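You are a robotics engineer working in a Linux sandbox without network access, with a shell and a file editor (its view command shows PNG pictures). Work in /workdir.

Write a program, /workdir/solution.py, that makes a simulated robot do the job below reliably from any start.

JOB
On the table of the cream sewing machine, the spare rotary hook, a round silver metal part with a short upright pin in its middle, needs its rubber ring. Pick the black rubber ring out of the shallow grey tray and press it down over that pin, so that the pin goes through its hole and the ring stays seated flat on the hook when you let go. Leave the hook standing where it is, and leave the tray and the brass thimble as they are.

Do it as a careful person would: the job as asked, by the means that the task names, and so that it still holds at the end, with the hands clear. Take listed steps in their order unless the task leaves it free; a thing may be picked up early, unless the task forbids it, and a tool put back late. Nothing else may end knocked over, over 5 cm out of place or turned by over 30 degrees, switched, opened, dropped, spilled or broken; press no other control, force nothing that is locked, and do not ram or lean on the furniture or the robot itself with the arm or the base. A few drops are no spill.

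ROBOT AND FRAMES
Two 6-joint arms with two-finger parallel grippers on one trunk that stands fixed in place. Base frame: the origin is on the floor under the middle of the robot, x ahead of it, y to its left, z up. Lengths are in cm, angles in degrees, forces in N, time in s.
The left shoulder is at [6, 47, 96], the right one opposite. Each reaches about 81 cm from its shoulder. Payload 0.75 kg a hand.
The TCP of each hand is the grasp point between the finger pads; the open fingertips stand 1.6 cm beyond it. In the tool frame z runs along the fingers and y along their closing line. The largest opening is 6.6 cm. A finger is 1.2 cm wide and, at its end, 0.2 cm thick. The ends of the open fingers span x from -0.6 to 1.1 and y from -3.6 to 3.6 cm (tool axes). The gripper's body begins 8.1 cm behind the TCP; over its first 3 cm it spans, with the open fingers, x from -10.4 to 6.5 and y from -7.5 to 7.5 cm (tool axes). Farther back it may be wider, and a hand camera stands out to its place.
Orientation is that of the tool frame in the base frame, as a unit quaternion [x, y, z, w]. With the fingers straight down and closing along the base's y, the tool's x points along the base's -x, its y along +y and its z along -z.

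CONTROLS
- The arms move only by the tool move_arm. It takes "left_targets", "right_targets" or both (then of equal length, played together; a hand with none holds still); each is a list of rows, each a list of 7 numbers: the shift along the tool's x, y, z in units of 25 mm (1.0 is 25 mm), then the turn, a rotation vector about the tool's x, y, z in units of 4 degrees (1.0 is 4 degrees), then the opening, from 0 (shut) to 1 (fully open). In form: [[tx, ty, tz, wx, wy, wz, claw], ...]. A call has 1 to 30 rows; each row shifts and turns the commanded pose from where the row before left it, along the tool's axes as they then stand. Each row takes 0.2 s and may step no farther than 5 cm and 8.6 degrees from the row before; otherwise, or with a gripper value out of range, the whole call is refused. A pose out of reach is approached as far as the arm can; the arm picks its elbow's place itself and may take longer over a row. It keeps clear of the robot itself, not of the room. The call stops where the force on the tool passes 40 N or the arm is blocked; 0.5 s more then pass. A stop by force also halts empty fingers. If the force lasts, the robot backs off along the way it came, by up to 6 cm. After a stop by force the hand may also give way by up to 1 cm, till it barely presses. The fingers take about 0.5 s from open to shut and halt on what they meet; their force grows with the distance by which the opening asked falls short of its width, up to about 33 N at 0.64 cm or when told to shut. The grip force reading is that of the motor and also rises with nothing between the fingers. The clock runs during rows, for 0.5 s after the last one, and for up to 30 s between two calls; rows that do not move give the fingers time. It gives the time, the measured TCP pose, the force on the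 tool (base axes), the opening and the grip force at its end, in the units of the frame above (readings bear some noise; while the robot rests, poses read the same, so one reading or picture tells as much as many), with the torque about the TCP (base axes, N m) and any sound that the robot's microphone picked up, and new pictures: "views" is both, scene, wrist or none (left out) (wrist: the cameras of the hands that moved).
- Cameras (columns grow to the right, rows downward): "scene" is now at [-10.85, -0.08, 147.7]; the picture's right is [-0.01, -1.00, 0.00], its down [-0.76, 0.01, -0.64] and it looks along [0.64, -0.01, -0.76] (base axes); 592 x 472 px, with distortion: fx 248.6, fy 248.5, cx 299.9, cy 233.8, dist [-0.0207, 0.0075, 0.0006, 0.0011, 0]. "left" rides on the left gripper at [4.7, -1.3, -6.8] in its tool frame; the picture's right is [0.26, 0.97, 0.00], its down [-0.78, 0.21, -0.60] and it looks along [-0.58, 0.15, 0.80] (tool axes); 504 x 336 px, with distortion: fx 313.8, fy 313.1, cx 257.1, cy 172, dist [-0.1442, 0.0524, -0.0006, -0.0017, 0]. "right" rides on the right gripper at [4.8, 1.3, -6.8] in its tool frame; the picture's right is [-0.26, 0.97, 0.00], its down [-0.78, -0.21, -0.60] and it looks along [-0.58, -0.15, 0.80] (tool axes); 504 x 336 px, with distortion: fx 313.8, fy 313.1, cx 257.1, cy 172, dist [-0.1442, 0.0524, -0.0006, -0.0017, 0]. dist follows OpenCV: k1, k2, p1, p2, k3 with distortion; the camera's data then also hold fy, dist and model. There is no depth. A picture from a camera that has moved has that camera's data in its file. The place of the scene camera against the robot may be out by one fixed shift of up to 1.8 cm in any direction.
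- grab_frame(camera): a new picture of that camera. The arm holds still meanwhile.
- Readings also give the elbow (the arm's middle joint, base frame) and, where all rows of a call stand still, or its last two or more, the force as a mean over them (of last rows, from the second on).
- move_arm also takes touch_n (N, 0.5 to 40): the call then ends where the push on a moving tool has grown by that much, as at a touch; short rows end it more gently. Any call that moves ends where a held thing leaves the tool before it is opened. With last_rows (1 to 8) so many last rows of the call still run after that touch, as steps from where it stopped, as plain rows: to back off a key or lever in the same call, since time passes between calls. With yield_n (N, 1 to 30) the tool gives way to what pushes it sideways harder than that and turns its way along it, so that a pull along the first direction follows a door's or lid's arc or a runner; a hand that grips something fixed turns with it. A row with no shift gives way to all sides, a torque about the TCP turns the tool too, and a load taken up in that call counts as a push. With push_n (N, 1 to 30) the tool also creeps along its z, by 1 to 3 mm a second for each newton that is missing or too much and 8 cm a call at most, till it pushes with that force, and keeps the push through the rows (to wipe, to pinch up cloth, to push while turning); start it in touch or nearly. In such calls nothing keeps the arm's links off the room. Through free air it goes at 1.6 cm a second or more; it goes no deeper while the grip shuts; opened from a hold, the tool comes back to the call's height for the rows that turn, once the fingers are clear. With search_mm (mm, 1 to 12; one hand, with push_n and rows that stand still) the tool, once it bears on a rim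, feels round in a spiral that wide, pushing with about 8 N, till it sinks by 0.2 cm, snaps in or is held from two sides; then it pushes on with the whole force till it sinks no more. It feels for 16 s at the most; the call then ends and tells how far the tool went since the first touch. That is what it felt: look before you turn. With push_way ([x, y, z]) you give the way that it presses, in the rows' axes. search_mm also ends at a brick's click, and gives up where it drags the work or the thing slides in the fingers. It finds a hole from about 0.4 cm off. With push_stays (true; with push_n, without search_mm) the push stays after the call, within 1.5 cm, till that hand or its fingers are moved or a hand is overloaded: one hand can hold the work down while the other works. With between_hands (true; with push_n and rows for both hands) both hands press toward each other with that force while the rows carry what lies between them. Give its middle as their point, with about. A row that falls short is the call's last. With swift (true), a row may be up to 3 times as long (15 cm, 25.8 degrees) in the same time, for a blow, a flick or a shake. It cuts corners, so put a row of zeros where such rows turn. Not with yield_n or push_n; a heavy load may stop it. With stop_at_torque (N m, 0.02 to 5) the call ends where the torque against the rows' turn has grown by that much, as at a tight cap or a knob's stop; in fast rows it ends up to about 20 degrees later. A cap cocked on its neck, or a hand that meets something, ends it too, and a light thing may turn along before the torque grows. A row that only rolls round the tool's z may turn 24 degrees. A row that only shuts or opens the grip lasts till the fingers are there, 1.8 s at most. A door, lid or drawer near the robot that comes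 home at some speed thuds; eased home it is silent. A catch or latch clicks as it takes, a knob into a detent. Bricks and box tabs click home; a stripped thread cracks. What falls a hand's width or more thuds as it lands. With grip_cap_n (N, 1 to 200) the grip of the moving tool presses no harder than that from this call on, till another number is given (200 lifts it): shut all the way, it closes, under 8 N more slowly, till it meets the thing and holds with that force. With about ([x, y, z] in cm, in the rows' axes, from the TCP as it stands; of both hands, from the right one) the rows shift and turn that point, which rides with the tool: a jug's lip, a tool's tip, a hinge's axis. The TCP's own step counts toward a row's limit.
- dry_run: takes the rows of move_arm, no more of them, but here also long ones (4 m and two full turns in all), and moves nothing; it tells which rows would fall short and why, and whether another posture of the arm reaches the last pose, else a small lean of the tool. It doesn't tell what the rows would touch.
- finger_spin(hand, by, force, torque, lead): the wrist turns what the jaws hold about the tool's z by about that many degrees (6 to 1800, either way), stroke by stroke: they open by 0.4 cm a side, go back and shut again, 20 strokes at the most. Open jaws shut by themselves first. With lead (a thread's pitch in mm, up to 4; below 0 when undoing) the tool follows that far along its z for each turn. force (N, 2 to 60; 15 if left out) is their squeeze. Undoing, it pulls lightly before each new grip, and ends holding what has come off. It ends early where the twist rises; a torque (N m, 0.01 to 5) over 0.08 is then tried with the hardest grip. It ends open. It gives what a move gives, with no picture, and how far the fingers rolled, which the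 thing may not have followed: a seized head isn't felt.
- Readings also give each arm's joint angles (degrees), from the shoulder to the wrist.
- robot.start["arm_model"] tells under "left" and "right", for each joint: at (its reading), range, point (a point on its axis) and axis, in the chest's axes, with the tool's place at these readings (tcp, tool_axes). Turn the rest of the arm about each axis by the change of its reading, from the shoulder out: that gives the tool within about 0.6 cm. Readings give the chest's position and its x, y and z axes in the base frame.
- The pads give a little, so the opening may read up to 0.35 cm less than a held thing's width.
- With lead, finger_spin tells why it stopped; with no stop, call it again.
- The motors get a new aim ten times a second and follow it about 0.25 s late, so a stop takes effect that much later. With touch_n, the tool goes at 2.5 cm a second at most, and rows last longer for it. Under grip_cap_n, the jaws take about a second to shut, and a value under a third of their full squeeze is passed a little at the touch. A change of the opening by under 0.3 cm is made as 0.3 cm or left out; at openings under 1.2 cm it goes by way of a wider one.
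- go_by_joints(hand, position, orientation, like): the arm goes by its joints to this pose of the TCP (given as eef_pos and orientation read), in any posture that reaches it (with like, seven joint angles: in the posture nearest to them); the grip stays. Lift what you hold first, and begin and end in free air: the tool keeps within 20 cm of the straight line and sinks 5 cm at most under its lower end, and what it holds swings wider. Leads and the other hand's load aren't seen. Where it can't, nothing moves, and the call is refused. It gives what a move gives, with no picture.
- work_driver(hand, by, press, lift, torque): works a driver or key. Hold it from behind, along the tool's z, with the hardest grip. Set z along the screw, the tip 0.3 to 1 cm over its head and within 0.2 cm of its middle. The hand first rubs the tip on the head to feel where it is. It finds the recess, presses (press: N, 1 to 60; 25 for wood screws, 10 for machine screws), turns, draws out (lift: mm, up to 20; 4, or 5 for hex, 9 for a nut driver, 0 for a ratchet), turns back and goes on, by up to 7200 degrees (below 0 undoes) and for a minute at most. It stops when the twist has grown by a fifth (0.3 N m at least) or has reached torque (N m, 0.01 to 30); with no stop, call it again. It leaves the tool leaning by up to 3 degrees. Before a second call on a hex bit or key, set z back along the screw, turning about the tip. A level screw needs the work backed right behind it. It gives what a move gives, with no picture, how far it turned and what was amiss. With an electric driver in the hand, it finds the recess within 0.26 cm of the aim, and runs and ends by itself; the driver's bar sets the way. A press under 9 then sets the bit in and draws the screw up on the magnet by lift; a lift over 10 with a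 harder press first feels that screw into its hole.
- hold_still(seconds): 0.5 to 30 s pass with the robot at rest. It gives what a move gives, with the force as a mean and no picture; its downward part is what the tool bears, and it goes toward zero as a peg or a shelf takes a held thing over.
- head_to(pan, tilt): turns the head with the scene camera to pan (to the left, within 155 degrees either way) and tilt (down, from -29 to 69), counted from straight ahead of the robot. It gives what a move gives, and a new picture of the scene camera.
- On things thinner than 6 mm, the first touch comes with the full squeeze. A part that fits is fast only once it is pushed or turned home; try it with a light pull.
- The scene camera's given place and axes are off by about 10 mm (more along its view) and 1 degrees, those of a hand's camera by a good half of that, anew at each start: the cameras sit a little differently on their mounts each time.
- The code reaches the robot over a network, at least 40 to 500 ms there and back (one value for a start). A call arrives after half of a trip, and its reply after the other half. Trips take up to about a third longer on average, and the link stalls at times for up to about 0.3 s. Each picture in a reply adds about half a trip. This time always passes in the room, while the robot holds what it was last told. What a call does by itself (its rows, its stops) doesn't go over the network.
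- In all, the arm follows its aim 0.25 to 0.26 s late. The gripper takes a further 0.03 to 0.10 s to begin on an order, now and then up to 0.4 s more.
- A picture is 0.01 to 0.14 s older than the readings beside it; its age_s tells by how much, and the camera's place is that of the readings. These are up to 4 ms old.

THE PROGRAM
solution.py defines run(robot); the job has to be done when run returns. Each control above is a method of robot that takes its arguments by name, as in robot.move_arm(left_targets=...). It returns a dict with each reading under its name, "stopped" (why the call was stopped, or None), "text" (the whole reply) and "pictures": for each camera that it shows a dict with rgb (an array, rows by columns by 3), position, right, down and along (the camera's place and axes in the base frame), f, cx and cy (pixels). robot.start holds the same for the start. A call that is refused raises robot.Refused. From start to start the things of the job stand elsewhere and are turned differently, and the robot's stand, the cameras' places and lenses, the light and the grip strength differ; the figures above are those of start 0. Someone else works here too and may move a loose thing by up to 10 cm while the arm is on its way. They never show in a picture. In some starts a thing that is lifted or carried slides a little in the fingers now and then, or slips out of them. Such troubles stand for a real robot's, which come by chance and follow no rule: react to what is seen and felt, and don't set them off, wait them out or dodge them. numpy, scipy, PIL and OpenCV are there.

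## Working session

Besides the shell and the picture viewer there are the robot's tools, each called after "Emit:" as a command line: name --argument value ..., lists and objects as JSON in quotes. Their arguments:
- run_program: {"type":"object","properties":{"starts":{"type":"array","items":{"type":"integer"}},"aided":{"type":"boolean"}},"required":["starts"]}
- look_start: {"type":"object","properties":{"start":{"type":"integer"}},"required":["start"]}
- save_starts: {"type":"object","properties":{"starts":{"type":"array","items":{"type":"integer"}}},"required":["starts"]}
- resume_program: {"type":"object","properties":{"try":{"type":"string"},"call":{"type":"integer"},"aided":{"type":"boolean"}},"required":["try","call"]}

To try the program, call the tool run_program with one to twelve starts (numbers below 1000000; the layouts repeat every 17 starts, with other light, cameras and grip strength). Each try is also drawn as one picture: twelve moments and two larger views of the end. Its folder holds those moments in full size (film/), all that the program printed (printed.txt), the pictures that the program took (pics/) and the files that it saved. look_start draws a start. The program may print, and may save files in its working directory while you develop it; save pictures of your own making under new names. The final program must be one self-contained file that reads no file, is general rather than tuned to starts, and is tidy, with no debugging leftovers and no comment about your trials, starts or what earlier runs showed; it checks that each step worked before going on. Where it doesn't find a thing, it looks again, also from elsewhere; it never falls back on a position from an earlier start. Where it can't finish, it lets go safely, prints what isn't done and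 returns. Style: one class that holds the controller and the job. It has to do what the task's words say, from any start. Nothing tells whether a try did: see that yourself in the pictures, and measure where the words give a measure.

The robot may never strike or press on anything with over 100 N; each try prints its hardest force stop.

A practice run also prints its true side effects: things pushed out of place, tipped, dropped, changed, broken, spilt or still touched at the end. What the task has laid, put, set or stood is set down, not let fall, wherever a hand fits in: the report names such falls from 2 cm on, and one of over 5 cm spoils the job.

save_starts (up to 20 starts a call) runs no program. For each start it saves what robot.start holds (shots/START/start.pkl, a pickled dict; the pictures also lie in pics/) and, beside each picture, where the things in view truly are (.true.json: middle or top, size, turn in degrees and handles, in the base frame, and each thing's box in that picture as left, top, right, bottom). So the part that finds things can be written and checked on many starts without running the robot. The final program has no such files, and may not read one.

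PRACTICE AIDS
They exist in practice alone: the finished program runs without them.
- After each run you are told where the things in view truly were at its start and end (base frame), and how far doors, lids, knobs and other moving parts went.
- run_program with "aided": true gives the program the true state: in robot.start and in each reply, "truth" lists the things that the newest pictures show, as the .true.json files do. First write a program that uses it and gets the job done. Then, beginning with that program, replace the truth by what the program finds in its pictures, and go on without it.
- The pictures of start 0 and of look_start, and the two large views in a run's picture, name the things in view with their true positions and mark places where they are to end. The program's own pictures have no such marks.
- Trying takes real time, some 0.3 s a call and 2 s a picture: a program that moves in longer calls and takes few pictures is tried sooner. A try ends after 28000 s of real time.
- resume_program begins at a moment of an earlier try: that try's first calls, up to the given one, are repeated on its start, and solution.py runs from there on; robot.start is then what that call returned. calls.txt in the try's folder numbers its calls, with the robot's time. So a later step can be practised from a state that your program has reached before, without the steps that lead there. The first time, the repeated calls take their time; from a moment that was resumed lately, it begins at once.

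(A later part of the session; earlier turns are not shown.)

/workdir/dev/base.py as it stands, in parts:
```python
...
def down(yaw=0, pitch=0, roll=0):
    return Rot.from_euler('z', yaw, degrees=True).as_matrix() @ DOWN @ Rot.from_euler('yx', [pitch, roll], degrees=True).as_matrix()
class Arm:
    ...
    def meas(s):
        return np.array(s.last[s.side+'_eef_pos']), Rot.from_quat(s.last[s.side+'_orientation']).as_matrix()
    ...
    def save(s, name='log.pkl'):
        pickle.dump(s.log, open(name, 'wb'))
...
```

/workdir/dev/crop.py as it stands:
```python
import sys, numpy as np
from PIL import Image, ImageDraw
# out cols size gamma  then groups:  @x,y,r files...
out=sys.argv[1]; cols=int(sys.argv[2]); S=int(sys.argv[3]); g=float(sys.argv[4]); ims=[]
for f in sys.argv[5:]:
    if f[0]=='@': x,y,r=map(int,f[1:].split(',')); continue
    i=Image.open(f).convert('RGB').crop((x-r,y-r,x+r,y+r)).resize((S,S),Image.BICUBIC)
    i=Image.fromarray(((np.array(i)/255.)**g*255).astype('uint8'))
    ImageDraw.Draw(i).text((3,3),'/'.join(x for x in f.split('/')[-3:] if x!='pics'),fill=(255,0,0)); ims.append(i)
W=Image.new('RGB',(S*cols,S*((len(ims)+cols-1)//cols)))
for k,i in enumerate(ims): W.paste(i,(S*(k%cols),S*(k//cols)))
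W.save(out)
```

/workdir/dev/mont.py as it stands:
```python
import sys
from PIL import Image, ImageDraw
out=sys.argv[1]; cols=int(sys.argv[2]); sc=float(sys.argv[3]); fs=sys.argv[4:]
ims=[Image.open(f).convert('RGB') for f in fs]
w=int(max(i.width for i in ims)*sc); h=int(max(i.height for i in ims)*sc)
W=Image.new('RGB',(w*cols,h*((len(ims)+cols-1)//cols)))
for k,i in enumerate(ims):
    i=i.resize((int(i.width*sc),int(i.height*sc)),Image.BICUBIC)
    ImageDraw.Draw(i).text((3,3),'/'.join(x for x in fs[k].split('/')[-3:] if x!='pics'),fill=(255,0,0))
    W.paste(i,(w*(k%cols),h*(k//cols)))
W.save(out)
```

Emit:
resume_program --try "005_start0" --call 34 --aided true

```text
start 0: the program ran to its end; ended at 66 s after 15 calls; force stops 1, the hardest at 40 N; side effects: none; picture: runs/006_start0/film.png
truly, at the start (base frame, cm): new winder tyre middle [49.0, -7.7, 73.7], turned -90.0 degrees; new rotary hook middle [30.6, -14.9, 74.4], turned -157.0 degrees; new thimble middle [42.0, -23.7, 74.0], turned -90.0 degrees; coverstitch machine foot lifter middle [64.9, -1.3, 92.2], turned to 70.0 degrees (shut 0.0, open 70.0); label tray middle [49.0, -7.7, 73.5], turned 0.0 degrees; coverstitch machine needle bar middle [67.0, -10.0, 88.6], slid to 0.0 (shut 0.0, open 2.4); coverstitch machine presser foot middle [67.0, -8.5, 86.3], slid to 1.2 (shut 0.0, open 1.2); coverstitch machine feed dog middle [67.0, -9.9, 81.6], slid to 0.0 (shut -0.6, open 0.6); coverstitch machine first tension knob middle [76.0, -14.1, 100.5], turned to 90.0 degrees (shut 0.0, open 180.0)
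truly, at the end (base frame, cm): new winder tyre middle [30.7, -14.9, 74.9], turned -93.0 degrees; new rotary hook middle [30.7, -14.8, 74.4], turned -162.0 degrees; new thimble middle [42.0, -23.7, 74.0], turned -90.0 degrees; label tray middle [48.9, -7.3, 73.5], turned 0.0 degrees; coverstitch machine presser foot middle [67.0, -8.5, 86.3], slid to 1.2 (shut 0.0, open 1.2); coverstitch machine foot lifter middle [64.9, -1.3, 92.2], turned to 70.0 degrees (shut 0.0, open 70.0)
truly, parts that move: coverstitch machine foot lifter turns from 0 (shut) to 70 (open) degrees: 70 at the start, 70 to 70 on the way, 70 at the end; coverstitch machine needle bar slides from 0 (shut) to 24 (open) mm: 0 at the start, 0 to 0 on the way, 0 at the end; coverstitch machine presser foot slides from 0 (shut) to 12 (open) mm: 12 at the start, 12 to 12 on the way, 12 at the end; coverstitch machine feed dog slides from -6 (shut) to 6 (open) mm: 0 at the start, 0 to 0 on the way, 0 at the end; coverstitch machine first tension knob turns from 0 (shut) to 180 (open) degrees: 90 at the start, 90 to 90 on the way, 90 at the end; coverstitch machine looper cover turns from 0 (shut) to 85 (open) degrees: 0 at the start, 0 to 0 on the way, 0 at the end
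.3 -14.8  77. ] meas-cmd [0.49 0.12 0.48] rot [ 0.11 -0.8  -0.11] F [4.0, 3.2, 5.3] w 2.99 12.0 stop None
    ring [30.7, -14.9, 76.2] 2 hook [30.6, -14.9, 74.4] 0 -157.0
dn t 50.8 cmd [ 30.3 -14.8  76.4] meas-cmd [0.49 0.13 0.53] rot [ 0.11 -0.8  -0.11] F [2.2, 1.8, 5.9] w 2.99 11.6 stop None
    ring [30.7, -14.9, 75.7] 2 hook [30.6, -14.9, 74.4] 0 -157.0
    ring [30.7, -14.9, 75.7] 2 hook [30.6, -14.9, 74.4] 0 -157.0
dn t 52.6 cmd [ 30.3 -14.8  75.8] meas-cmd [0.51 0.13 0.54] rot [ 0.11 -0.8  -0.11] F [1.2, 1.5, 4.9] w 2.99 11.2 stop None
    ring [30.7, -14.9, 75.1] 2 hook [30.6, -14.9, 74.4] 0 -157.0
dn t 53.8 cmd [ 30.3 -14.8  75.4] meas-cmd [0.52 0.18 0.76] rot [ 0.23 -0.92 -0.11] F [0.8, 0.1, 10.5] w 2.99 11.7 stop None
    ring [30.7, -14.9, 74.9] 1 hook [30.6, -14.8, 74.4] 1 -157.0
    ring [30.8, -14.9, 74.9] 1 hook [30.6, -14.8, 74.4] 1 -157.0
dn t 55.4 cmd [ 30.3 -14.8  75. ] meas-cmd [0.59 0.24 1.07] rot [ 0.34 -1.15 -0.11] F [-0.7, -1.4, 16.3] w 2.99 12.2 stop None
    ring [30.8, -14.8, 74.9] 0 hook [30.7, -14.8, 74.4] 0 -157.0
dn t 56.6 cmd [ 30.3 -14.8  74.6] meas-cmd [0.63 0.34 1.35] rot [ 0.57 -1.26 -0.11] F [-2.8, -5.1, 22.0] w 3.04 12.7 stop None
    ring [30.8, -14.8, 74.9] 0 hook [30.7, -14.7, 74.4] 0 -157.0
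dn t 57.8 cmd [ 30.3 -14.8  74. ] meas-cmd [0.72 0.42 1.89] rot [ 0.92 -1.49 -0.11] F [-5.5, -7.4, 29.3] w 3.04 13.2 stop None
    ring [30.9, -14.7, 74.9] 0 hook [30.8, -14.6, 74.4] 0 -157.0
    ring [30.9, -14.7, 74.9] 0 hook [30.8, -14.6, 74.4] 0 -157.0
dn t 59.7 cmd [ 30.3 -14.8  73.4] meas-cmd [0.82 0.54 2.45] rot [ 1.37 -1.72 -0.23] F [-1.9, -0.9, 2.5] w 3.08 14.4 stop stopped in row 2 (right hand): the force on the tool passed its limit at 40 N (the readings are from after the stop); the commanded pose is now the measured one
    ring [31.0, -14.5, 74.9] 0 hook [30.9, -14.5, 74.4] 0 -158.0
relax t 61.8 cmd [ 30.3 -14.8  75.4] meas-cmd [0.56 0.25 1.52] rot [ 0.46 -1.03 -0.23] F [3.9, 6.3, -9.5] w 2.99 11.6 stop None
    ring [30.7, -14.8, 75.9] 1 hook [30.7, -14.8, 74.4] 0 -162.0
open t 63.4 cmd [ 30.3 -14.8  75.4] meas-cmd [0.57 0.16 1.52] rot [ 0.23 -1.15 -0.34] F [3.5, 2.3, -7.7] w 4.28 0.0 stop None
    ring [30.7, -14.9, 74.9] 0 hook [30.7, -14.8, 74.4] 0 -162.0
up t 65.4 cmd [ 30.3 -14.8  81. ] meas-cmd [ 0.33 -0.14  1.24] rot [-0.23 -0.92 -0.34] F [-0.9, -1.3, -9.5] w 4.28 0.1 stop None
    ring [30.7, -14.9, 74.9] 0 hook [30.7, -14.8, 74.4] 0 -162.0
    ring [30.7, -14.9, 74.9] 0 hook [30.7, -14.8, 74.4] 0 -162.0
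```

```bash
cd /workdir && python3 dev/crop.py /tmp/a.png 5 390 0.7 @245,120,90 $(ls runs/006_start0/pics/*right.png|tail -5) @243,160,45 $(ls runs/006_start0/pics/*left.png | tail -4) runs/005_start0/pics/040_left.png
```

```text
(no output)
```

View /tmp/a.png

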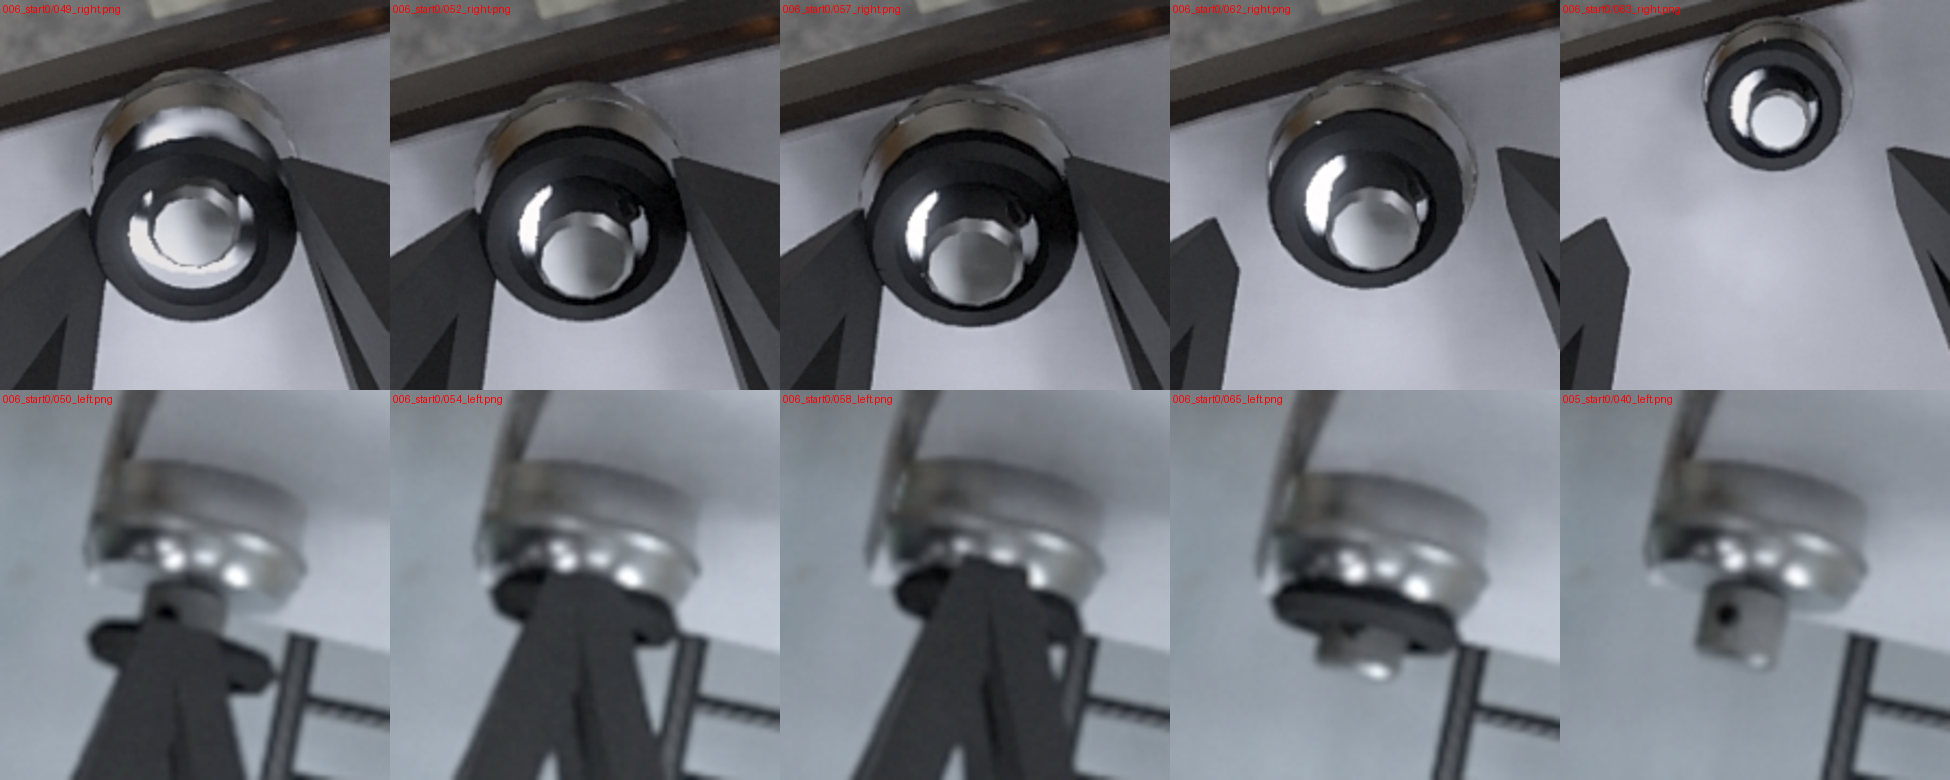

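```bash
cd /workdir && python3 - <<'E'
import json,numpy as np
for s in range(17):
    th={t['name']:t for t in json.load(open(f'shots/{s}/pics/000_scene.true.json'))['things']}
    r=np.array(th['new winder tyre']['centre'][:2]);h=np.array(th['new rotary hook']['centre'][:2])
    print(s,[(round(float(np.linalg.norm(r-[6,y])),1),round(float(np.linalg.norm(h-[6,y])),1)) for y in (47,-47)], np.linalg.norm(r-h).round(1))
E
cat >> dev/base.py <<'E'
def jac(robot, rep, side):
    m = robot.start['arm_model'][side] if 'arm_model' in robot.start else MODEL[side]
    q = np.radians(np.array(rep[side+'_joint angles']) - m['at'])
    R = np.eye(3); t = np.zeros(3); ax = []; pt = []
    for a, p, d in zip(np.array(m['axis']), np.array(m['point']), q):
        if not a.any(): continue
        ax.append(R @ a); pt.append(R @ p + t)
        S = Rot.from_rotvec(a*d).as_matrix()
        t = R @ (p - S @ p) + t; R = R @ S
    tcp = R @ m['tcp'] + t
    return np.array([np.r_[np.cross(a, tcp-p), a] for a, p in zip(ax, pt)]).T
E
cat > dev/e6.py <<'E'
def run(robot):
    a = Arm(robot, 'left'); b = Arm(robot, 'right')
    a.go([40, 12, 84], down(0), tag='a')
    b.go([40, -16, 86], down(90, -50), tag='b', views='both')
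    b.go([35, -30, 98], down(0), tag='b')
    for R in (down(-43, -30), down(-43+160, 30), down(-43-160, 30), down(-43, 0)):
        rows = a.rows(np.array([54, 2.2, 75.]), R, 1, n=1)
        print(robot.dry_run(left_targets=rows))
    print(robot.dry_run(left_targets=a.rows(np.array([24, 17, 75.]), down(-55, -30), 1, n=4)))
    R = down(-43, -30); P = np.array([54, 2.2, 82.]); rad = np.array([np.cos(np.radians(-43)), np.sin(np.radians(-43)), 0]); tan = np.cross([0, 0, 1], rad); z = np.array([0, 0, 1.])
    def go(p, **k):
        a.go(p, R, **k); mp, mR = a.meas(); J = jac(robot, a.last, 'left')
        print('      q', np.delete(a.last['left_joint angles'], 2), 'lag', np.degrees(np.linalg.solve(J, np.r_[a.p-mp, Rot.from_matrix(a.R @ mR.T).as_rotvec()])))
    go(P, views='both')
    for d in (-2*z, -.3*z, .5*z, .5*z, .5*z, .5*z, .5*z, .5*z, .5*z, .5*z, .5*z, -4*z, .2*tan, .2*tan, .2*tan, .2*tan, -.2*tan, -.2*tan, -.2*tan, -.2*tan, -.2*tan, -.2*tan, -.3*rad, -.3*rad, -.3*rad, -.3*rad, .3*rad, .3*rad, .3*rad, .3*rad):
        P = P + d; go(P)
    a.save()
E
cat dev/base.py dev/e6.py > solution.py
```

```text
0 [(69.6, 66.6), (58.3, 40.4)] 19.8
1 [(53.4, 37.5), (61.6, 67.8)] 15.9
2 [(55.8, 42.7), (72.5, 75.6)] 13.2
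3 [(57.9, 40.9), (63.0, 66.7)] 17.2
4 [(59.7, 44.9), (67.9, 69.4)] 14.9
5 [(57.2, 54.3), (70.8, 52.4)] 20.5
6 [(62.2, 52.6), (62.2, 59.8)] 11.0
7 [(50.4, 38.9), (80.3, 72.2)] 15.3
8 [(60.2, 44.8), (67.3, 70.2)] 15.4
9 [(63.8, 49.0), (63.8, 67.3)] 14.8
10 [(72.5, 55.6), (62.2, 56.0)] 19.4
11 [(61.5, 57.4), (68.7, 61.7)] 8.7
12 [(70.1, 56.0), (63.0, 50.9)] 21.6
13 [(65.7, 62.1), (68.7, 49.7)] 20.4
14 [(66.3, 58.5), (61.2, 57.4)] 9.5
15 [(50.5, 49.4), (71.7, 56.6)] 16.7
16 [(70.9, 67.4), (63.6, 48.8)] 15.8
```

Emit:
run_program --starts '[13]' --aided true

```text
start 13: the program ran to its end; ended at 44 s after 39 calls; force stops 0; side effects: none; picture: runs/007_start13/film.png
truly, at the start (base frame, cm): new winder tyre middle [54.0, 2.2, 73.7], turned -90.0 degrees; new rotary hook middle [36.0, -7.4, 74.4], turned -24.0 degrees; new thimble middle [47.0, -13.8, 74.0], turned -90.0 degrees; label tray middle [54.0, 2.2, 73.5], turned 0.0 degrees; coverstitch machine foot lifter middle [69.9, -6.3, 92.2], turned to 70.0 degrees (shut 0.0, open 70.0); coverstitch machine needle bar middle [72.0, -15.0, 88.6], slid to 0.0 (shut 0.0, open 2.4); coverstitch machine presser foot middle [72.0, -13.5, 86.3], slid to 1.2 (shut 0.0, open 1.2); coverstitch machine first tension knob middle [81.0, -19.1, 100.5], turned to 90.0 degrees (shut 0.0, open 180.0)
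truly, at the end (base frame, cm): new winder tyre middle [54.0, 2.2, 73.7], turned -90.0 degrees; new rotary hook middle [36.0, -7.4, 74.4], turned -24.0 degrees; label tray middle [54.0, 2.2, 73.5], turned 0.0 degrees; new thimble middle [47.0, -13.8, 74.0], turned -90.0 degrees; coverstitch machine foot lifter middle [69.9, -6.3, 92.2], turned to 70.0 degrees (shut 0.0, open 70.0); coverstitch machine presser foot middle [72.0, -13.5, 86.3], slid to 1.2 (shut 0.0, open 1.2); coverstitch machine feed dog middle [72.0, -14.9, 81.6], slid to 0.0 (shut -0.6, open 0.6); coverstitch machine needle bar middle [72.0, -15.0, 88.6], slid to 0.0 (shut 0.0, open 2.4); coverstitch machine looper cover middle [84.0, -22.2, 77.2], turned to 0.0 degrees (shut 0.0, open 85.0); coverstitch machine first tension knob middle [81.0, -19.1, 100.5], turned to 90.0 degrees (shut 0.0, open 180.0)
truly, parts that move: coverstitch machine foot lifter turns from 0 (shut) to 70 (open) degrees: 70 at the start, 70 to 70 on the way, 70 at the end; coverstitch machine needle bar slides from 0 (shut) to 24 (open) mm: 0 at the start, 0 to 0 on the way, 0 at the end; coverstitch machine presser foot slides from 0 (shut) to 12 (open) mm: 12 at the start, 12 to 12 on the way, 12 at the end; coverstitch machine first tension knob turns from 0 (shut) to 180 (open) degrees: 90 at the start, 90 to 90 on the way, 90 at the end; coverstitch machine looper cover turns from 0 (shut) to 85 (open) degrees: 0 at the start, 0 to 0 on the way, 0 at the end; coverstitch machine feed dog slides from -6 (shut) to 6 (open) mm: 0 at the start, 0 to 0 on the way, 0 at the end
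4  0.39  0.38 -0.43 -0.27  0.31]
 t 32.9 cmd [54.14  2.35 80.2 ] meas-cmd [ 0.25 -0.05  0.63] rot [-0.62 -0.16  0.1 ] F [0.3, 2.6, 4.5] w 6.6 0.1 stop None
      q [42.6 53.9 57.2  0.6 38.5 -0.6] lag [ 0.23  0.36  0.37 -0.59 -0.2   0.4 ]
 t 33.9 cmd [54.   2.2 80.2] meas-cmd [ 0.21 -0.09  0.65] rot [-0.62 -0.16  0.1 ] F [-0.4, 2.5, 4.6] w 6.6 0.0 stop None
      q [42.9 53.9 57.2  0.4 38.4 -0.2] lag [ 0.17  0.39  0.36 -0.53 -0.21  0.3 ]
 t 34.9 cmd [53.86  2.05 80.2 ] meas-cmd [ 0.26 -0.03  0.65] rot [-0.62 -0.16  0.1 ] F [-1.2, 2.0, 4.3] w 6.6 0.1 stop None
      q [43.  53.9 57.2  0.3 38.4  0. ] lag [ 0.24  0.4   0.34 -0.6  -0.2   0.41]
 t 35.9 cmd [53.73  1.91 80.2 ] meas-cmd [ 0.25 -0.03  0.62] rot [-0.62 -0.16  0.1 ] F [-1.3, 2.2, 4.5] w 6.6 0.2 stop None
      q [43.2 53.9 57.2  0.1 38.4  0.3] lag [ 0.25  0.39  0.29 -0.6  -0.15  0.42]
 t 37.0 cmd [53.51  2.11 80.2 ] meas-cmd [ 0.18 -0.02  0.07] rot [-0.21  0.19  0.05] F [10.4, -8.5, 1.8] w 6.6 0.1 stop None
      q [43.2 53.9 58.3  0.1 37.9  0.3] lag [ 0.19 -0.28  0.7  -0.52 -0.41  0.39]
 t 37.9 cmd [53.29  2.32 80.2 ] meas-cmd [-0.01  0.11 -0.78] rot [0.32 0.64 0.16] F [14.9, -14.0, -0.9] w 6.6 0.0 stop None
      q [43.3 53.9 59.8  0.1 37.1  0.4] lag [ 0.12 -0.95  0.53 -0.26 -0.26  0.07]
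 t 39.0 cmd [53.07  2.52 80.2 ] meas-cmd [-0.14  0.26 -1.52] rot [0.78 1.2  0.19] F [19.0, -17.8, -4.8] w 6.6 0.1 stop None
      q [43.3 53.9 61.1  0.1 36.4  0.4] lag [ 0.15 -1.67  0.67 -0.34 -0.41  0.12]
 t 39.9 cmd [52.85  2.73 80.2 ] meas-cmd [-0.33  0.4  -2.27] rot [1.24 1.68 0.17] F [22.0, -20.2, -8.5] w 6.6 0.0 stop None
      q [43.3 53.8 62.5  0.1 35.7  0.4] lag [ 0.12 -2.31  0.59 -0.34 -0.34  0.12]
 t 40.9 cmd [53.07  2.52 80.2 ] meas-cmd [-0.56  0.61 -2.24] rot [1.24 1.68 0.17] F [-5.2, 7.0, -5.5] w 6.6 0.1 stop None
      q [43.3 53.8 62.5  0.1 35.8  0.4] lag [ 0.11 -1.62 -0.75 -0.34  0.31  0.11]
 t 41.9 cmd [53.29  2.32 80.2 ] meas-cmd [-0.36  0.44 -1.47] rot [0.78 1.2  0.19] F [-9.7, 9.6, -4.6] w 6.6 0.0 stop None
      q [43.3 53.8 61.   0.1 36.6  0.4] lag [ 0.13 -0.97 -0.63 -0.33  0.19  0.09]
 t 42.8 cmd [53.51  2.11 80.2 ] meas-cmd [-0.18  0.26 -0.62] rot [0.22 0.68 0.13] F [-15.0, 14.3, -0.1] w 6.6 0.0 stop None
      q [43.3 53.8 59.5  0.1 37.4  0.4] lag [ 0.14 -0.25 -0.56 -0.45  0.17  0.22]
 t 43.9 cmd [53.73  1.91 80.2 ] meas-cmd [-0.11  0.16  0.03] rot [-0.09  0.29  0.21] F [-19.1, 19.5, 1.4] w 6.6 0.1 stop None
      q [43.3 53.8 58.4  0.  37.9  0.5] lag [ 0.09  0.39 -0.67 -0.27  0.12 -0.02]
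```

```bash
cd /workdir && head -6 runs/007_start13/printed.txt; sed -n 7,40p runs/007_start13/printed.txt | paste - - | sed 's/rot.*F/F/; s/w 6.6.*None//'; python3 dev/mont.py /tmp/a.png 2 1.3 $(ls runs/007_start13/pics/*.png|tail -4)
```

```text
a t 2.1 cmd [40. 12. 84.] meas-cmd [-0.22 -0.09  0.73] rot [-0.23 -0.23 -0.23] F [-7.6, 6.4, 3.1] w 6.6 0.0 stop None
b t 5.8 cmd [ 40. -16.  86.] meas-cmd [-0.24  0.    0.34] rot [-0.09 -0.04 -0.11] F [-13.8, -5.1, 4.0] w 6.6 0.1 stop None
b t 9.9 cmd [ 35. -30.  98.] meas-cmd [-0.18  0.01 -0.43] rot [0.   0.46 0.57] F [-6.4, -3.6, -8.0] w 6.6 0.1 stop None
{'stopped': None, 'text': 'every row is in reach', 'every row is in reach': '', 'truth': [{'name': 'new winder tyre', 'centre': [54.0, 2.2, 73.7], 'size': [3.5, 3.5, 0.8], 'yaw': -90.0, 'tilt': 0, 'foot_top_z': [73.3, 74.1]}, {'name': 'new rotary hook', 'centre': [36.0, -7.4, 74.4], 'size': [3.4, 3.4, 2.8], 'yaw': -24.0, 'tilt': 0, 'foot_top_z': [73.0, 75.8]}, {'name': 'label tray', 'centre': [54.0, 2.2, 73.5], 'size': [10.0, 15.0, 1.0], 'yaw': 0.0, 'tilt': 0, 'foot_top_z': [73.0, 74.0]}, {'name': 'new thimble', 'centre': [47.0, -13.8, 74.0], 'size': [1.8, 1.8, 2.1], 'yaw': -90.0, 'tilt': 0, 'foot_top_z': [73.0, 75.1]}, {'name': 'coverstitch machine foot lifter', 'centre': [69.9, -6.3, 92.2], 'handles': [[67.1, -6.0, 92.7]], 'moves': 'turns', 'axis': [0.0, 1.0, 0.0], 'pivot': [72.0, -6.6, 91.9], 'now': 70.0, 'shut_open': [0.0, 70.0]}, {'name': 'coverstitch machine presser foot', 'centre': [72.0, -13.5, 86.3], 'moves': 'slides', 'axis': [0.0, 0.0, 1.0], 'now': 1.2, 'shut_open': [0.0, 1.2]}], 'pictures': {}}
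{'stopped': None, 'text': 'every row is in reach', 'every row is in reach': '', 'truth': [{'name': 'new winder tyre', 'centre': [54.0, 2.2, 73.7], 'size': [3.5, 3.5, 0.8], 'yaw': -90.0, 'tilt': 0, 'foot_top_z': [73.3, 74.1]}, {'name': 'new rotary hook', 'centre': [36.0, -7.4, 74.4], 'size': [3.4, 3.4, 2.8], 'yaw': -24.0, 'tilt': 0, 'foot_top_z': [73.0, 75.8]}, {'name': 'label tray', 'centre': [54.0, 2.2, 73.5], 'size': [10.0, 15.0, 1.0], 'yaw': 0.0, 'tilt': 0, 'foot_top_z': [73.0, 74.0]}, {'name': 'new thimble', 'centre': [47.0, -13.8, 74.0], 'size': [1.8, 1.8, 2.1], 'yaw': -90.0, 'tilt': 0, 'foot_top_z': [73.0, 75.1]}, {'name': 'coverstitch machine foot lifter', 'centre': [69.9, -6.3, 92.2], 'handles': [[67.1, -6.0, 92.7]], 'moves': 'turns', 'axis': [0.0, 1.0, 0.0], 'pivot': [72.0, -6.6, 91.9], 'now': 70.0, 'shut_open': [0.0, 70.0]}, {'name': 'coverstitch machine presser foot', 'centre': [72.0, -13.5, 86.3], 'moves': 'slides', 'axis': [0.0, 0.0, 1.0], 'now': 1.2, 'shut_open': [0.0, 1.2]}], 'pictures': {}}
{'stopped': None, 'text': 'left hand would fall short: row 1 (row 1: joint 6 at its end (1 is at the shoulder); short by 3.4 cm and 28.0 degrees; another posture of the arm reaches the last pose)', 'left hand would fall short': 'row 1 (row 1: joint 6 at its end (1 is at the shoulder); short by 3.4 cm and 28.0 degrees; another posture of the arm reaches the last pose)', 'truth': [{'name': 'new winder tyre', 'centre': [54.0, 2.2, 73.7], 'size': [3.5, 3.5, 0.8], 'yaw': -90.0, 'tilt': 0, 'foot_top_z': [73.3, 74.1]}, {'name': 'new rotary hook', 'centre': [36.0, -7.4, 74.4], 'size': [3.4, 3.4, 2.8], 'yaw': -24.0, 'tilt': 0, 'foot_top_z': [73.0, 75.8]}, {'name': 'label tray', 'centre': [54.0, 2.2, 73.5], 'size': [10.0, 15.0, 1.0], 'yaw': 0.0, 'tilt': 0, 'foot_top_z': [73.0, 74.0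]}, {'name': 'new thimble', 'centre': [47.0, -13.8, 74.0], 'size': [1.8, 1.8, 2.1], 'yaw': -90.0, 'tilt': 0, 'foot_top_z': [73.0, 75.1]}, {'name': 'coverstitch machine foot lifter', 'centre': [69.9, -6.3, 92.2], 'handles': [[67.1, -6.0, 92.7]], 'moves': 'turns', 'axis': [0.0, 1.0, 0.0], 'pivot': [72.0, -6.6, 91.9], 'now': 70.0, 'shut_open': [0.0, 70.0]}, {'name': 'coverstitch machine presser foot', 'centre': [72.0, -13.5, 86.3], 'moves': 'slides', 'axis': [0.0, 0.0, 1.0], 'now': 1.2, 'shut_open': [0.0, 1.2]}], 'pictures': {}}
{'stopped': None, 'text': 'left hand would fall short: row 1 (row 1: joint 2 at its end (1 is at the shoulder); short by 6.3 cm and 14.0 degrees; no clear posture reaches the last pose from here; it does with the tool turned by [-20.0, -22.0, 0.0] degrees about the base axes)', 'left hand would fall short': 'row 1 (row 1: joint 2 at its end (1 is at the shoulder); short by 6.3 cm and 14.0 degrees; no clear posture reaches the last pose from here; it does with the tool turned by [-20.0, -22.0, 0.0] degrees about the base axes)', 'truth': [{'name': 'new winder tyre', 'centre': [54.0, 2.2, 73.7], 'size': [3.5, 3.5, 0.8], 'yaw': -90.0, 'tilt': 0, 'foot_top_z': [73.3, 74.1]}, {'name': 'new rotary hook', 'centre': [36.0, -7.4, 74.4], 'size': [3.4, 3.4, 2.8], 'yaw': -24.0, 'tilt': 0, 'foot_top_z': [73.0, 75.8]}, {'name': 'label tray', 'centre': [54.0, 2.2, 73.5], 'size': [10.0, 15.0, 1.0], 'yaw': 0.0, 'tilt': 0, 'foot_top_z': [73.0, 74.0]}, {'name': 'new thimble', 'centre': [47.0, -13.8, 74.0], 'size': [1.8, 1.8, 2.1], 'yaw': -90.0, 'tilt': 0, 'foot_top_z': [73.0, 75.1]}, {'name': 'coverstitch machine foot lifter', 'centre': [69.9, -6.3, 92.2], 'handles': [[67.1, -6.0, 92.7]], 'moves': 'turns', 'axis': [0.0, 1.0, 0.0], 'pivot': [72.0, -6.6, 91.9], 'now': 70.0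, 'shut_open': [0.0, 70.0]}, {'name': 'coverstitch machine presser foot', 'centre': [72.0, -13.5, 86.3], 'moves': 'slides', 'axis': [0.0, 0.0, 1.0], 'now': 1.2, 'shut_open': [0.0, 1.2]}], 'pictures': {}}	{'stopped': None, 'text': "left hand would fall short: row 4 (row 4: the arm can't take that pose from this posture; short by 4.1 cm and 14.0 degrees; no clear posture reaches the last pose from here; it does with the tool turned by [-15.0, 21.0, -16.0] degrees about the base axes)", 'left hand would fall short': "row 4 (row 4: the arm can't take that pose from this posture; short by 4.1 cm and 14.0 degrees; no clear posture reaches the last pose from here; it does with the tool turned by [-15.0, 21.0, -16.0] degrees about the base axes)", 'truth': [{'name': 'new winder tyre', 'centre': [54.0, 2.2, 73.7], 'size': [3.5, 3.5, 0.8], 'yaw': -90.0, 'tilt': 0, 'foot_top_z': [73.3, 74.1]}, {'name': 'new rotary hook', 'centre': [36.0, -7.4, 74.4], 'size': [3.4, 3.4, 2.8], 'yaw': -24.0, 'tilt': 0, 'foot_top_z': [73.0, 75.8]}, {'name': 'label tray', 'centre': [54.0, 2.2, 73.5], 'size': [10.0, 15.0, 1.0], 'yaw': 0.0, 'tilt': 0, 'foot_top_z': [73.0, 74.0]}, {'name': 'new thimble', 'centre': [47.0, -13.8, 74.0], 'size': [1.8, 1.8, 2.1], 'yaw': -90.0, 'tilt': 0, 'foot_top_z': [73.0, 75.1]}, {'name': 'coverstitch machine foot lifter', 'centre': [69.9, -6.3, 92.2], 'handles': [[67.1, -6.0, 92.7]], 'moves': 'turns', 'axis': [0.0, 1.0, 0.0], 'pivot': [72.0, -6.6, 91.9], 'now': 70.0, 'shut_open': [0.0, 70.0]}, {'name': 'coverstitch machine presser foot', 'centre': [72.0, -13.5, 86.3], 'moves': 'slides', 'axis': [0.0, 0.0, 1.0], 'now': 1.2, 'shut_open': [0.0, 1.2]}], 'pictures': {}}
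 t 13.7 cmd [54.   2.2 82. ] meas-cmd [-0.44  0.    0.29] F [-20.0, 17.2, 2.9] 	      q [43.3 51.8 58.1  0.  40.5  0.3] lag [-0.25  0.78 -0.8  -0.05 -0.4  -0.28]
 t 14.9 cmd [54.   2.2 80. ] meas-cmd [-0.29 -0.12  0.48] F [-12.3, 11.5, 4.3] 	      q [43.2 53.7 58.1  0.2 38.3  0.1] lag [-0.2   0.76 -0.53 -0.24 -0.23 -0.07]
 t 15.9 cmd [54.   2.2 79.7] meas-cmd [-0.29 -0.08  0.33] F [-16.6, 15.7, 4.3] 	      q [43.2 54.2 58.1  0.3 38.   0.1] lag [-0.18  0.56 -0.34 -0.22 -0.46 -0.06]
 t 16.9 cmd [54.   2.2 80.2] meas-cmd [-0.29 -0.11 -0.23] F [-18.8, 15.6, 2.5] 	      q [43.2 54.2 58.1  0.2 38.   0.1] lag [-0.2  -0.04 -0.31 -0.21  0.1  -0.09]
 t 17.9 cmd [54.   2.2 80.7] meas-cmd [-0.43  0.05 -0.81] F [-13.1, 12.3, -1.3] 	      q [43.2 54.2 58.1  0.2 38.5  0.1] lag [-0.16 -0.37 -0.67 -0.32  0.31 -0.02]
 t 18.8 cmd [54.   2.2 81.2] meas-cmd [-0.56  0.15 -1.43] F [-10.4, 7.4, -4.5] 	      q [43.2 54.3 58.1  0.2 39.1  0.1] lag [-0.19 -0.9  -0.72 -0.26  0.36 -0.02]
 t 19.8 cmd [54.   2.2 81.7] meas-cmd [-0.55  0.23 -1.84] F [-7.4, 5.8, -5.7] 	      q [43.2 54.3 57.7  0.3 39.7  0. ] lag [-0.12 -1.39 -0.46 -0.33  0.21  0.05]
 t 20.8 cmd [54.   2.2 82.2] meas-cmd [-0.65  0.3  -2.41] F [-3.0, 2.4, -7.5] 	      q [43.2 54.3 57.7  0.3 40.2  0. ] lag [-0.15 -1.97 -0.3  -0.26  0.1   0.05]
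 t 21.8 cmd [54.   2.2 82.7] meas-cmd [-0.7   0.39 -2.84] F [-3.3, 2.4, -8.5] 	      q [43.2 54.3 57.4  0.3 41.   0. ] lag [-0.1  -2.43 -0.12 -0.38 -0.11  0.12]
 t 22.8 cmd [54.   2.2 83.2] meas-cmd [-0.69  0.35 -2.95] F [-2.2, 2.5, -9.6] 	      q [43.2 54.  57.2  0.3 41.5  0. ] lag [-0.17 -2.61  0.04 -0.12 -0.14 -0.26]
 t 23.9 cmd [54.   2.2 83.7] meas-cmd [-0.65  0.32 -2.88] F [3.2, -3.4, -9.1] 	      q [43.2 53.5 56.9  0.3 42.3  0. ] lag [-0.12 -2.55  0.05 -0.31 -0.14 -0.06]
 t 24.9 cmd [54.   2.2 84.2] meas-cmd [-0.65  0.35 -2.95] F [-3.5, 2.4, -8.8] 	      q [43.2 53.1 56.8  0.2 42.8  0.1] lag [-0.14 -2.56 -0.06 -0.13 -0.09 -0.22]
 t 26.1 cmd [54.   2.2 80.2] meas-cmd [ 0.07 -0.37  1.02] F [4.5, -4.6, 4.9] 	      q [43.1 53.7 56.9  0.3 38.8  0. ] lag [-0.14  0.57  0.71 -0.27 -0.62 -0.02]
 t 27.1 cmd [54.14  2.35 80.2 ] meas-cmd [ 0.04 -0.39  0.83] F [3.7, -3.5, 5.5] 	      q [43.  53.9 56.9  0.4 38.7 -0.2] lag [-0.18  0.41  0.65 -0.23 -0.43 -0.12]
 t 28.0 cmd [54.27  2.49 80.2 ] meas-cmd [ 0.01 -0.33  0.72] F [5.7, -6.7, 5.3] 	      q [42.8 53.9 57.1  0.6 38.5 -0.6] lag [-0.16  0.48  0.27 -0.27 -0.1  -0.03]
 t 29.0 cmd [54.41  2.64 80.2 ] meas-cmd [-0.01 -0.35  0.69] F [5.1, -6.0, 4.5] 	      q [42.6 53.9 57.1  0.7 38.5 -0.8] lag [-0.16  0.38  0.47 -0.36 -0.34  0.08]
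```

View /tmp/a.png

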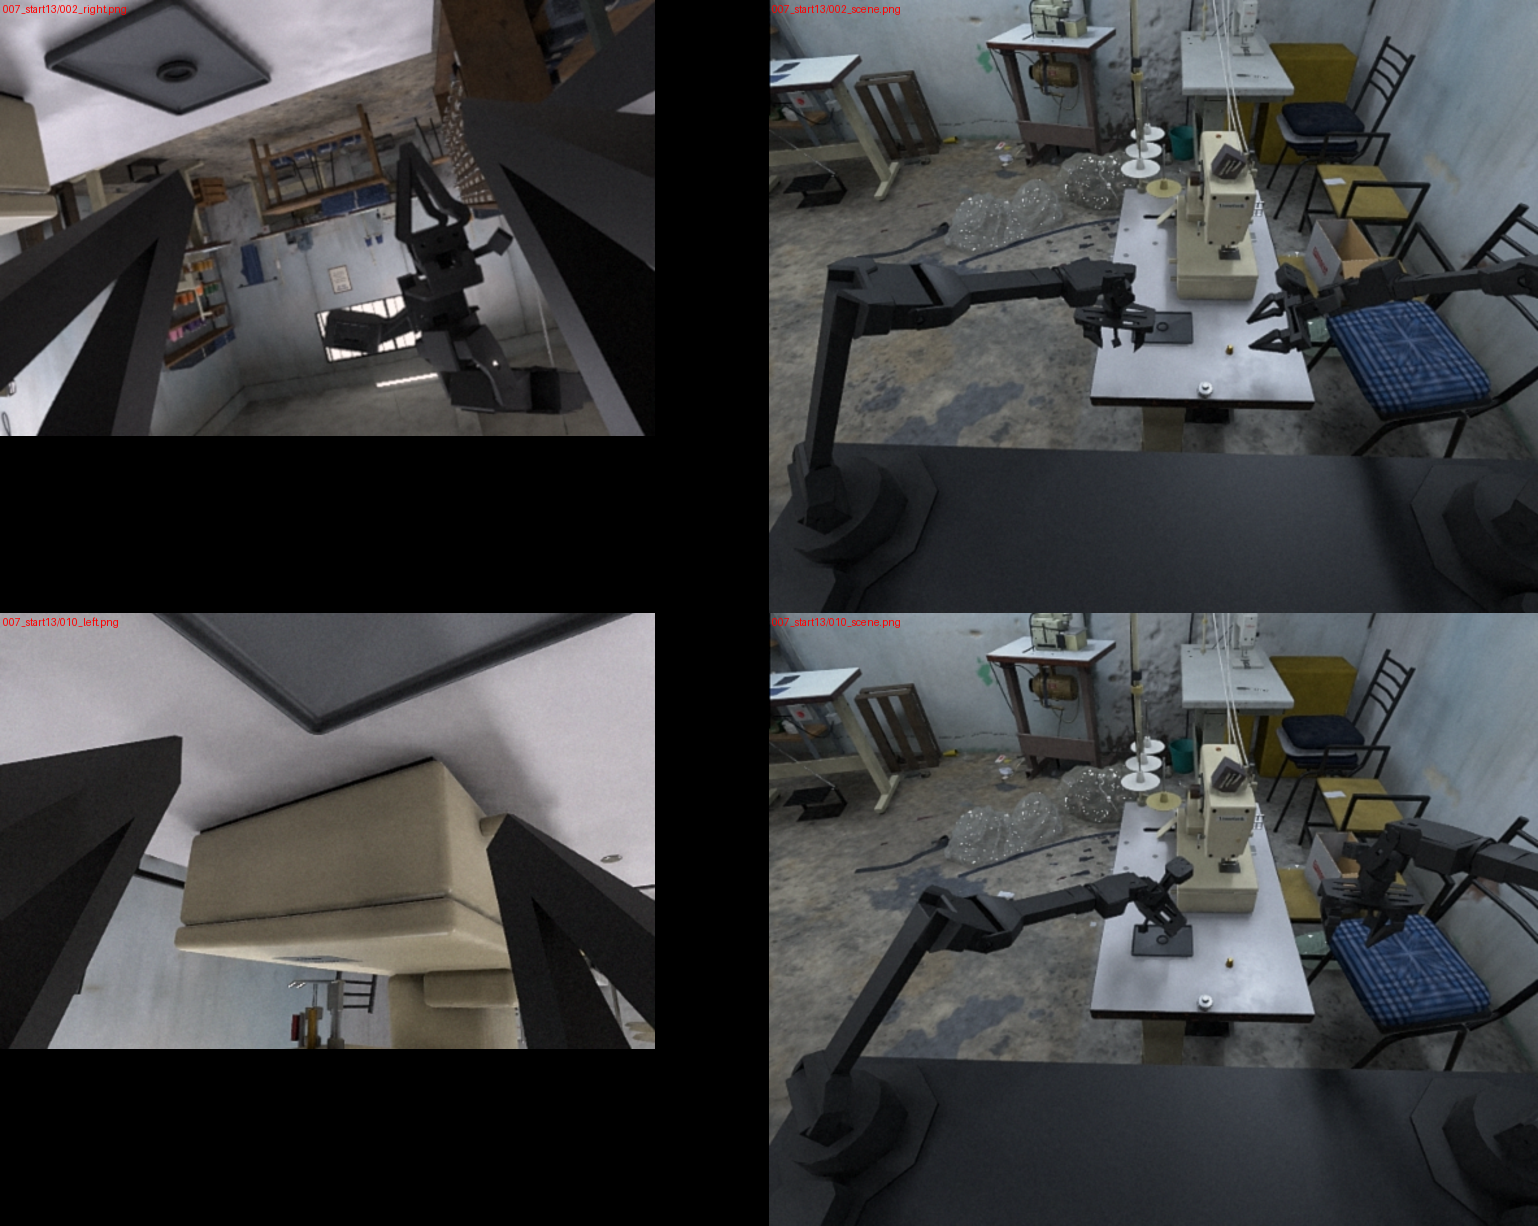

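```bash
cd /workdir && cat > dev/aid1.py <<'E'
import pickle
import numpy as np
from scipy.spatial.transform import Rotation
np.set_printoptions(precision=2, suppress=True, linewidth=200)
UP = np.array([0, 0, 1.0])
TABLE_Z = 73.0
FULL = 6.6

def turn(v): return Rotation.from_rotvec(v).as_matrix()
def twist(a, b): return np.r_[b[0] - a[0], Rotation.from_matrix(b[1] @ a[1].T).as_rotvec()]
def shifted(pose, t): return pose[0] + t[:3], turn(t[3:]) @ pose[1]
def attitude(heading, lean): return turn(UP * heading) @ np.diag([-1.0, 1, -1]) @ turn([0, -lean, 0])

class Job:
    def __init__(s, robot):
        s.robot = robot; s.state = robot.start; s.log = []
        s.cmd = {h: s.pose(h) for h in ('left', 'right')}
        s.claw = {h: 1.0 for h in s.cmd}
        s.play = {h: np.radians([[-.2, -1.8, -.5, -.3, -.25, -.25], [.2, .4, .5, .3, .25, .25]]) for h in s.cmd}
        s.T = {}
        s.note('start', 'left')
    def note(s, tag, h, extra=''):
        r = s.state
        for t in r.get('truth', []):
            for k in ('tyre', 'hook', 'tray', 'thimble'):
                if k in t['name']: s.T[k] = t
        s.log.append((tag, h, dict(r), dict(s.T)))
        print(f"{tag:8s} t {r['time_s']} {extra} F {np.linalg.norm(r[h+'_contact_force']):.0f} {r[h+'_contact_force'][2]} w {r[h+'_gripper_width']}", 'ring', s.T['tyre']['centre'], s.T['tyre']['tilt'], 'hook', s.T['hook']['centre'][:2], 'tray', s.T['tray']['centre'][:2], r['stopped'] or '')
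    def true(s, k): return np.array(s.T[k]['centre'])
    def pose(s, h): return np.array(s.state[h + '_eef_pos']), Rotation.from_quat(s.state[h + '_orientation']).as_matrix()
    def joints(s, h): return np.radians(np.delete(s.state[h + '_joint angles'], 2))
    def jacobian(s, h, q):
        m = s.robot.start['arm_model'][h]
        R, t, axes, pts = np.eye(3), np.zeros(3), [], []
        for a, p, d in zip(np.delete(m['axis'], 2, 0), np.delete(m['point'], 2, 0), q - np.radians(np.delete(m['at'], 2))):
            axes.append(R @ a); pts.append(R @ p + t)
            S = turn(a * d); t = R @ (p - S @ p) + t; R = R @ S
        tcp = R @ m['tcp'] + t
        return np.array([np.r_[np.cross(a, tcp - p), a] for a, p in zip(axes, pts)]).T
    def send(s, h, poses, **kw):
        rows = []; at = s.cmd[h]
        for pose in poses:
            t = twist(at, pose)
            n = int(max(np.linalg.norm(t[:3]) / 4.8, np.degrees(np.linalg.norm(t[3:])) / 8.2)) + 1
            for _ in range(n):
                rows.append([*(at[1].T @ t[:3] / n / 2.5), *(np.degrees(at[1].T @ t[3:]) / n / 4), s.claw[h]])
                at = shifted(at, t / n)
        s.cmd[h] = at
        for i in range(0, len(rows), 30):
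            s.state = s.robot.move_arm(**{h + '_targets': np.array(rows[i:i + 30]).tolist()}, **kw)
            if s.state['stopped']:
                s.cmd[h] = s.pose(h); return False
        return True
    def move(s, h, goal, step=2.5, tol=0.1, tries=1, learn=True, tag='move'):
        for _ in range(tries):
            here = s.pose(h); q = s.joints(h); way = twist(here, goal); lo, hi = s.play[h]
            lag = np.linalg.solve(s.jacobian(h, q), twist(here, s.cmd[h]))
            n = int(max(np.linalg.norm(way[:3]) / step, np.degrees(np.linalg.norm(way[3:])) / 6)) + 1
            poses = []
            for k in range(1, n + 1):
                dq = np.linalg.solve(s.jacobian(h, q), way / n); q = q + dq
                lag = np.clip(lag + 30 * dq, lo, hi)
                poses.append(shifted(shifted(here, way * k / n), s.jacobian(h, q + lag / 2) @ lag))
            ok = s.send(h, poses + poses[-1:] * 2)
            seen = np.linalg.solve(s.jacobian(h, s.joints(h) + lag / 2), twist(s.pose(h), s.cmd[h]))
            if ok and learn:
                a, b = lag <= lo, lag >= hi
                lo[a] = np.minimum(seen[a], 0); hi[b] = np.maximum(seen[b], 0)
            err = twist(goal, s.pose(h))
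            s.note(tag, h, f'err {err[:3]} {np.degrees(np.linalg.norm(err[3:])):.1f} lag {np.degrees(seen)}')
            if np.linalg.norm(err[:3]) < tol: break
    def jaws(s, h, width, **kw):
        s.claw[h] = width / FULL; s.send(h, [s.cmd[h]] * 4, **kw); s.note('jaws', h)
    def look(s, h, tag):
        r = s.robot.grab_frame(camera=h)
        s.state = {**s.state, **r}
        for t in r.get('truth', []):
            for k in ('tyre', 'hook', 'tray', 'thimble'):
                if k in t['name']: s.T[k] = t
        s.log.append((tag, h, dict(s.state), dict(s.T)))
    def run(s):
        for h, sg in (('left', 1), ('right', -1)):
            s.move(h, (np.array([30, 19 * sg, 98.]), attitude(np.radians(-35 * sg), np.radians(-5))), step=4)
        for h in s.cmd: s.look(h, 'survey')
        sh = {'left': np.array([6, 47.]), 'right': np.array([6, -47.])}
        far = lambda h: max(np.linalg.norm(s.true(k)[:2] - sh[h]) for k in ('tyre', 'hook'))
        h = min(sh, key=far); o = 'left' if h == 'right' else 'right'; sg = 1 if o == 'left' else -1
        s.move(o, (np.array([28, 32 * sg, 100.]), attitude(np.radians(-55 * sg), np.radians(5))), step=4)
        lean = np.arcsin(np.clip((far(h) - 55.5) / 21.6, 0, .6))
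        print('hand', h, 'lean', np.degrees(lean))
        def at(P, back=0, up=0):
            d = P[:2] - sh[h]; hd = np.arctan2(d[1], d[0]); R = attitude(hd, lean)
            f = np.array([np.cos(hd), np.sin(hd), 0])
            corner = R @ [.48, 0, 1.6]
            return P + up * UP - back * f - (corner + .2 * UP + f * min(.48, .08 / max(np.tan(lean), .01))), R
        sight = lean + np.radians(29)
        foot = lambda: s.true('hook') - 1.4 * UP
        s.move(h, at(foot(), 7 * np.sin(sight) * .7, 2 + 7 * np.cos(sight))); s.look(h, 'hookfar')
        s.move(h, at(s.true('tyre'), 8 * np.sin(sight), 1.5 + 8 * np.cos(sight))); s.look(h, 'ringfar')
        s.move(h, at(s.true('tyre'), 3 * np.sin(sight), 1 + 3 * np.cos(sight))); s.look(h, 'ringmid')
        s.claw[h] = 4.4 / FULL
        s.move(h, at(s.true('tyre'), 0, 1.3), tries=4, step=1); s.look(h, 'ringnear')
        s.move(h, at(s.true('tyre'), 0, -.5), step=.3, learn=False, tag='down'); s.look(h, 'ringdown')
        s.move(h, shifted(s.pose(h), np.r_[0, 0, .1, 0, 0, 0]), learn=False, tag='unload')
        s.jaws(h, 0, grip_cap_n=12); s.look(h, 'grip')
        s.move(h, shifted(s.pose(h), np.r_[0, 0, 3.8, 0, 0, 0]), step=.8, tries=2, tol=.3, tag='lift'); s.look(h, 'lift')
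        s.look(o, 'other')
        if s.true('tyre')[2] < 75: return
        s.move(h, at(foot(), 3, 4.8), step=1.5, tag='carry'); s.look(h, 'hookmid')
        s.move(h, at(foot(), 0, 4.4), step=1, tag='over', tries=3); s.look(h, 'hooknear')
        def servo(up, **k):
            s.move(h, shifted(s.pose(h), np.r_[foot() + up * UP - s.true('tyre'), 0, 0, 0]), **k)
        if s.true('tyre')[2] < 75.5: return
        servo(3.5, tries=4, tag='servo'); s.look(h, 'hooklow')
        servo(1.8, step=.3, learn=False, tag='seat')
        keep = s.cmd[h]
        s.send(h, [shifted(keep, np.r_[0, 0, -d, 0, 0, 0]) for d in (.25, .5, .75, .75)]); s.note('press', h, str(s.pose(h)[0]))
        s.look(h, 'press')
        s.send(h, [shifted(keep, np.r_[0, 0, .5, 0, 0, 0])]); s.note('relax', h, str(s.pose(h)[0]))
        s.jaws(h, 5); s.look(h, 'open')
        s.move(h, shifted(s.pose(h), np.r_[0, 0, 2.5, 0, 0, 0]), step=.8, tag='rise')
        s.claw[h] = 1
        s.move(h, at(foot(), 3, 5.5), step=1.5, tag='back'); s.look(h, 'check')

def run(robot):
    j = Job(robot)
    try: j.run()
    finally: pickle.dump(j.log, open('log.pkl', 'wb'))
E
cp dev/aid1.py solution.py
```

```text
(no output)
```

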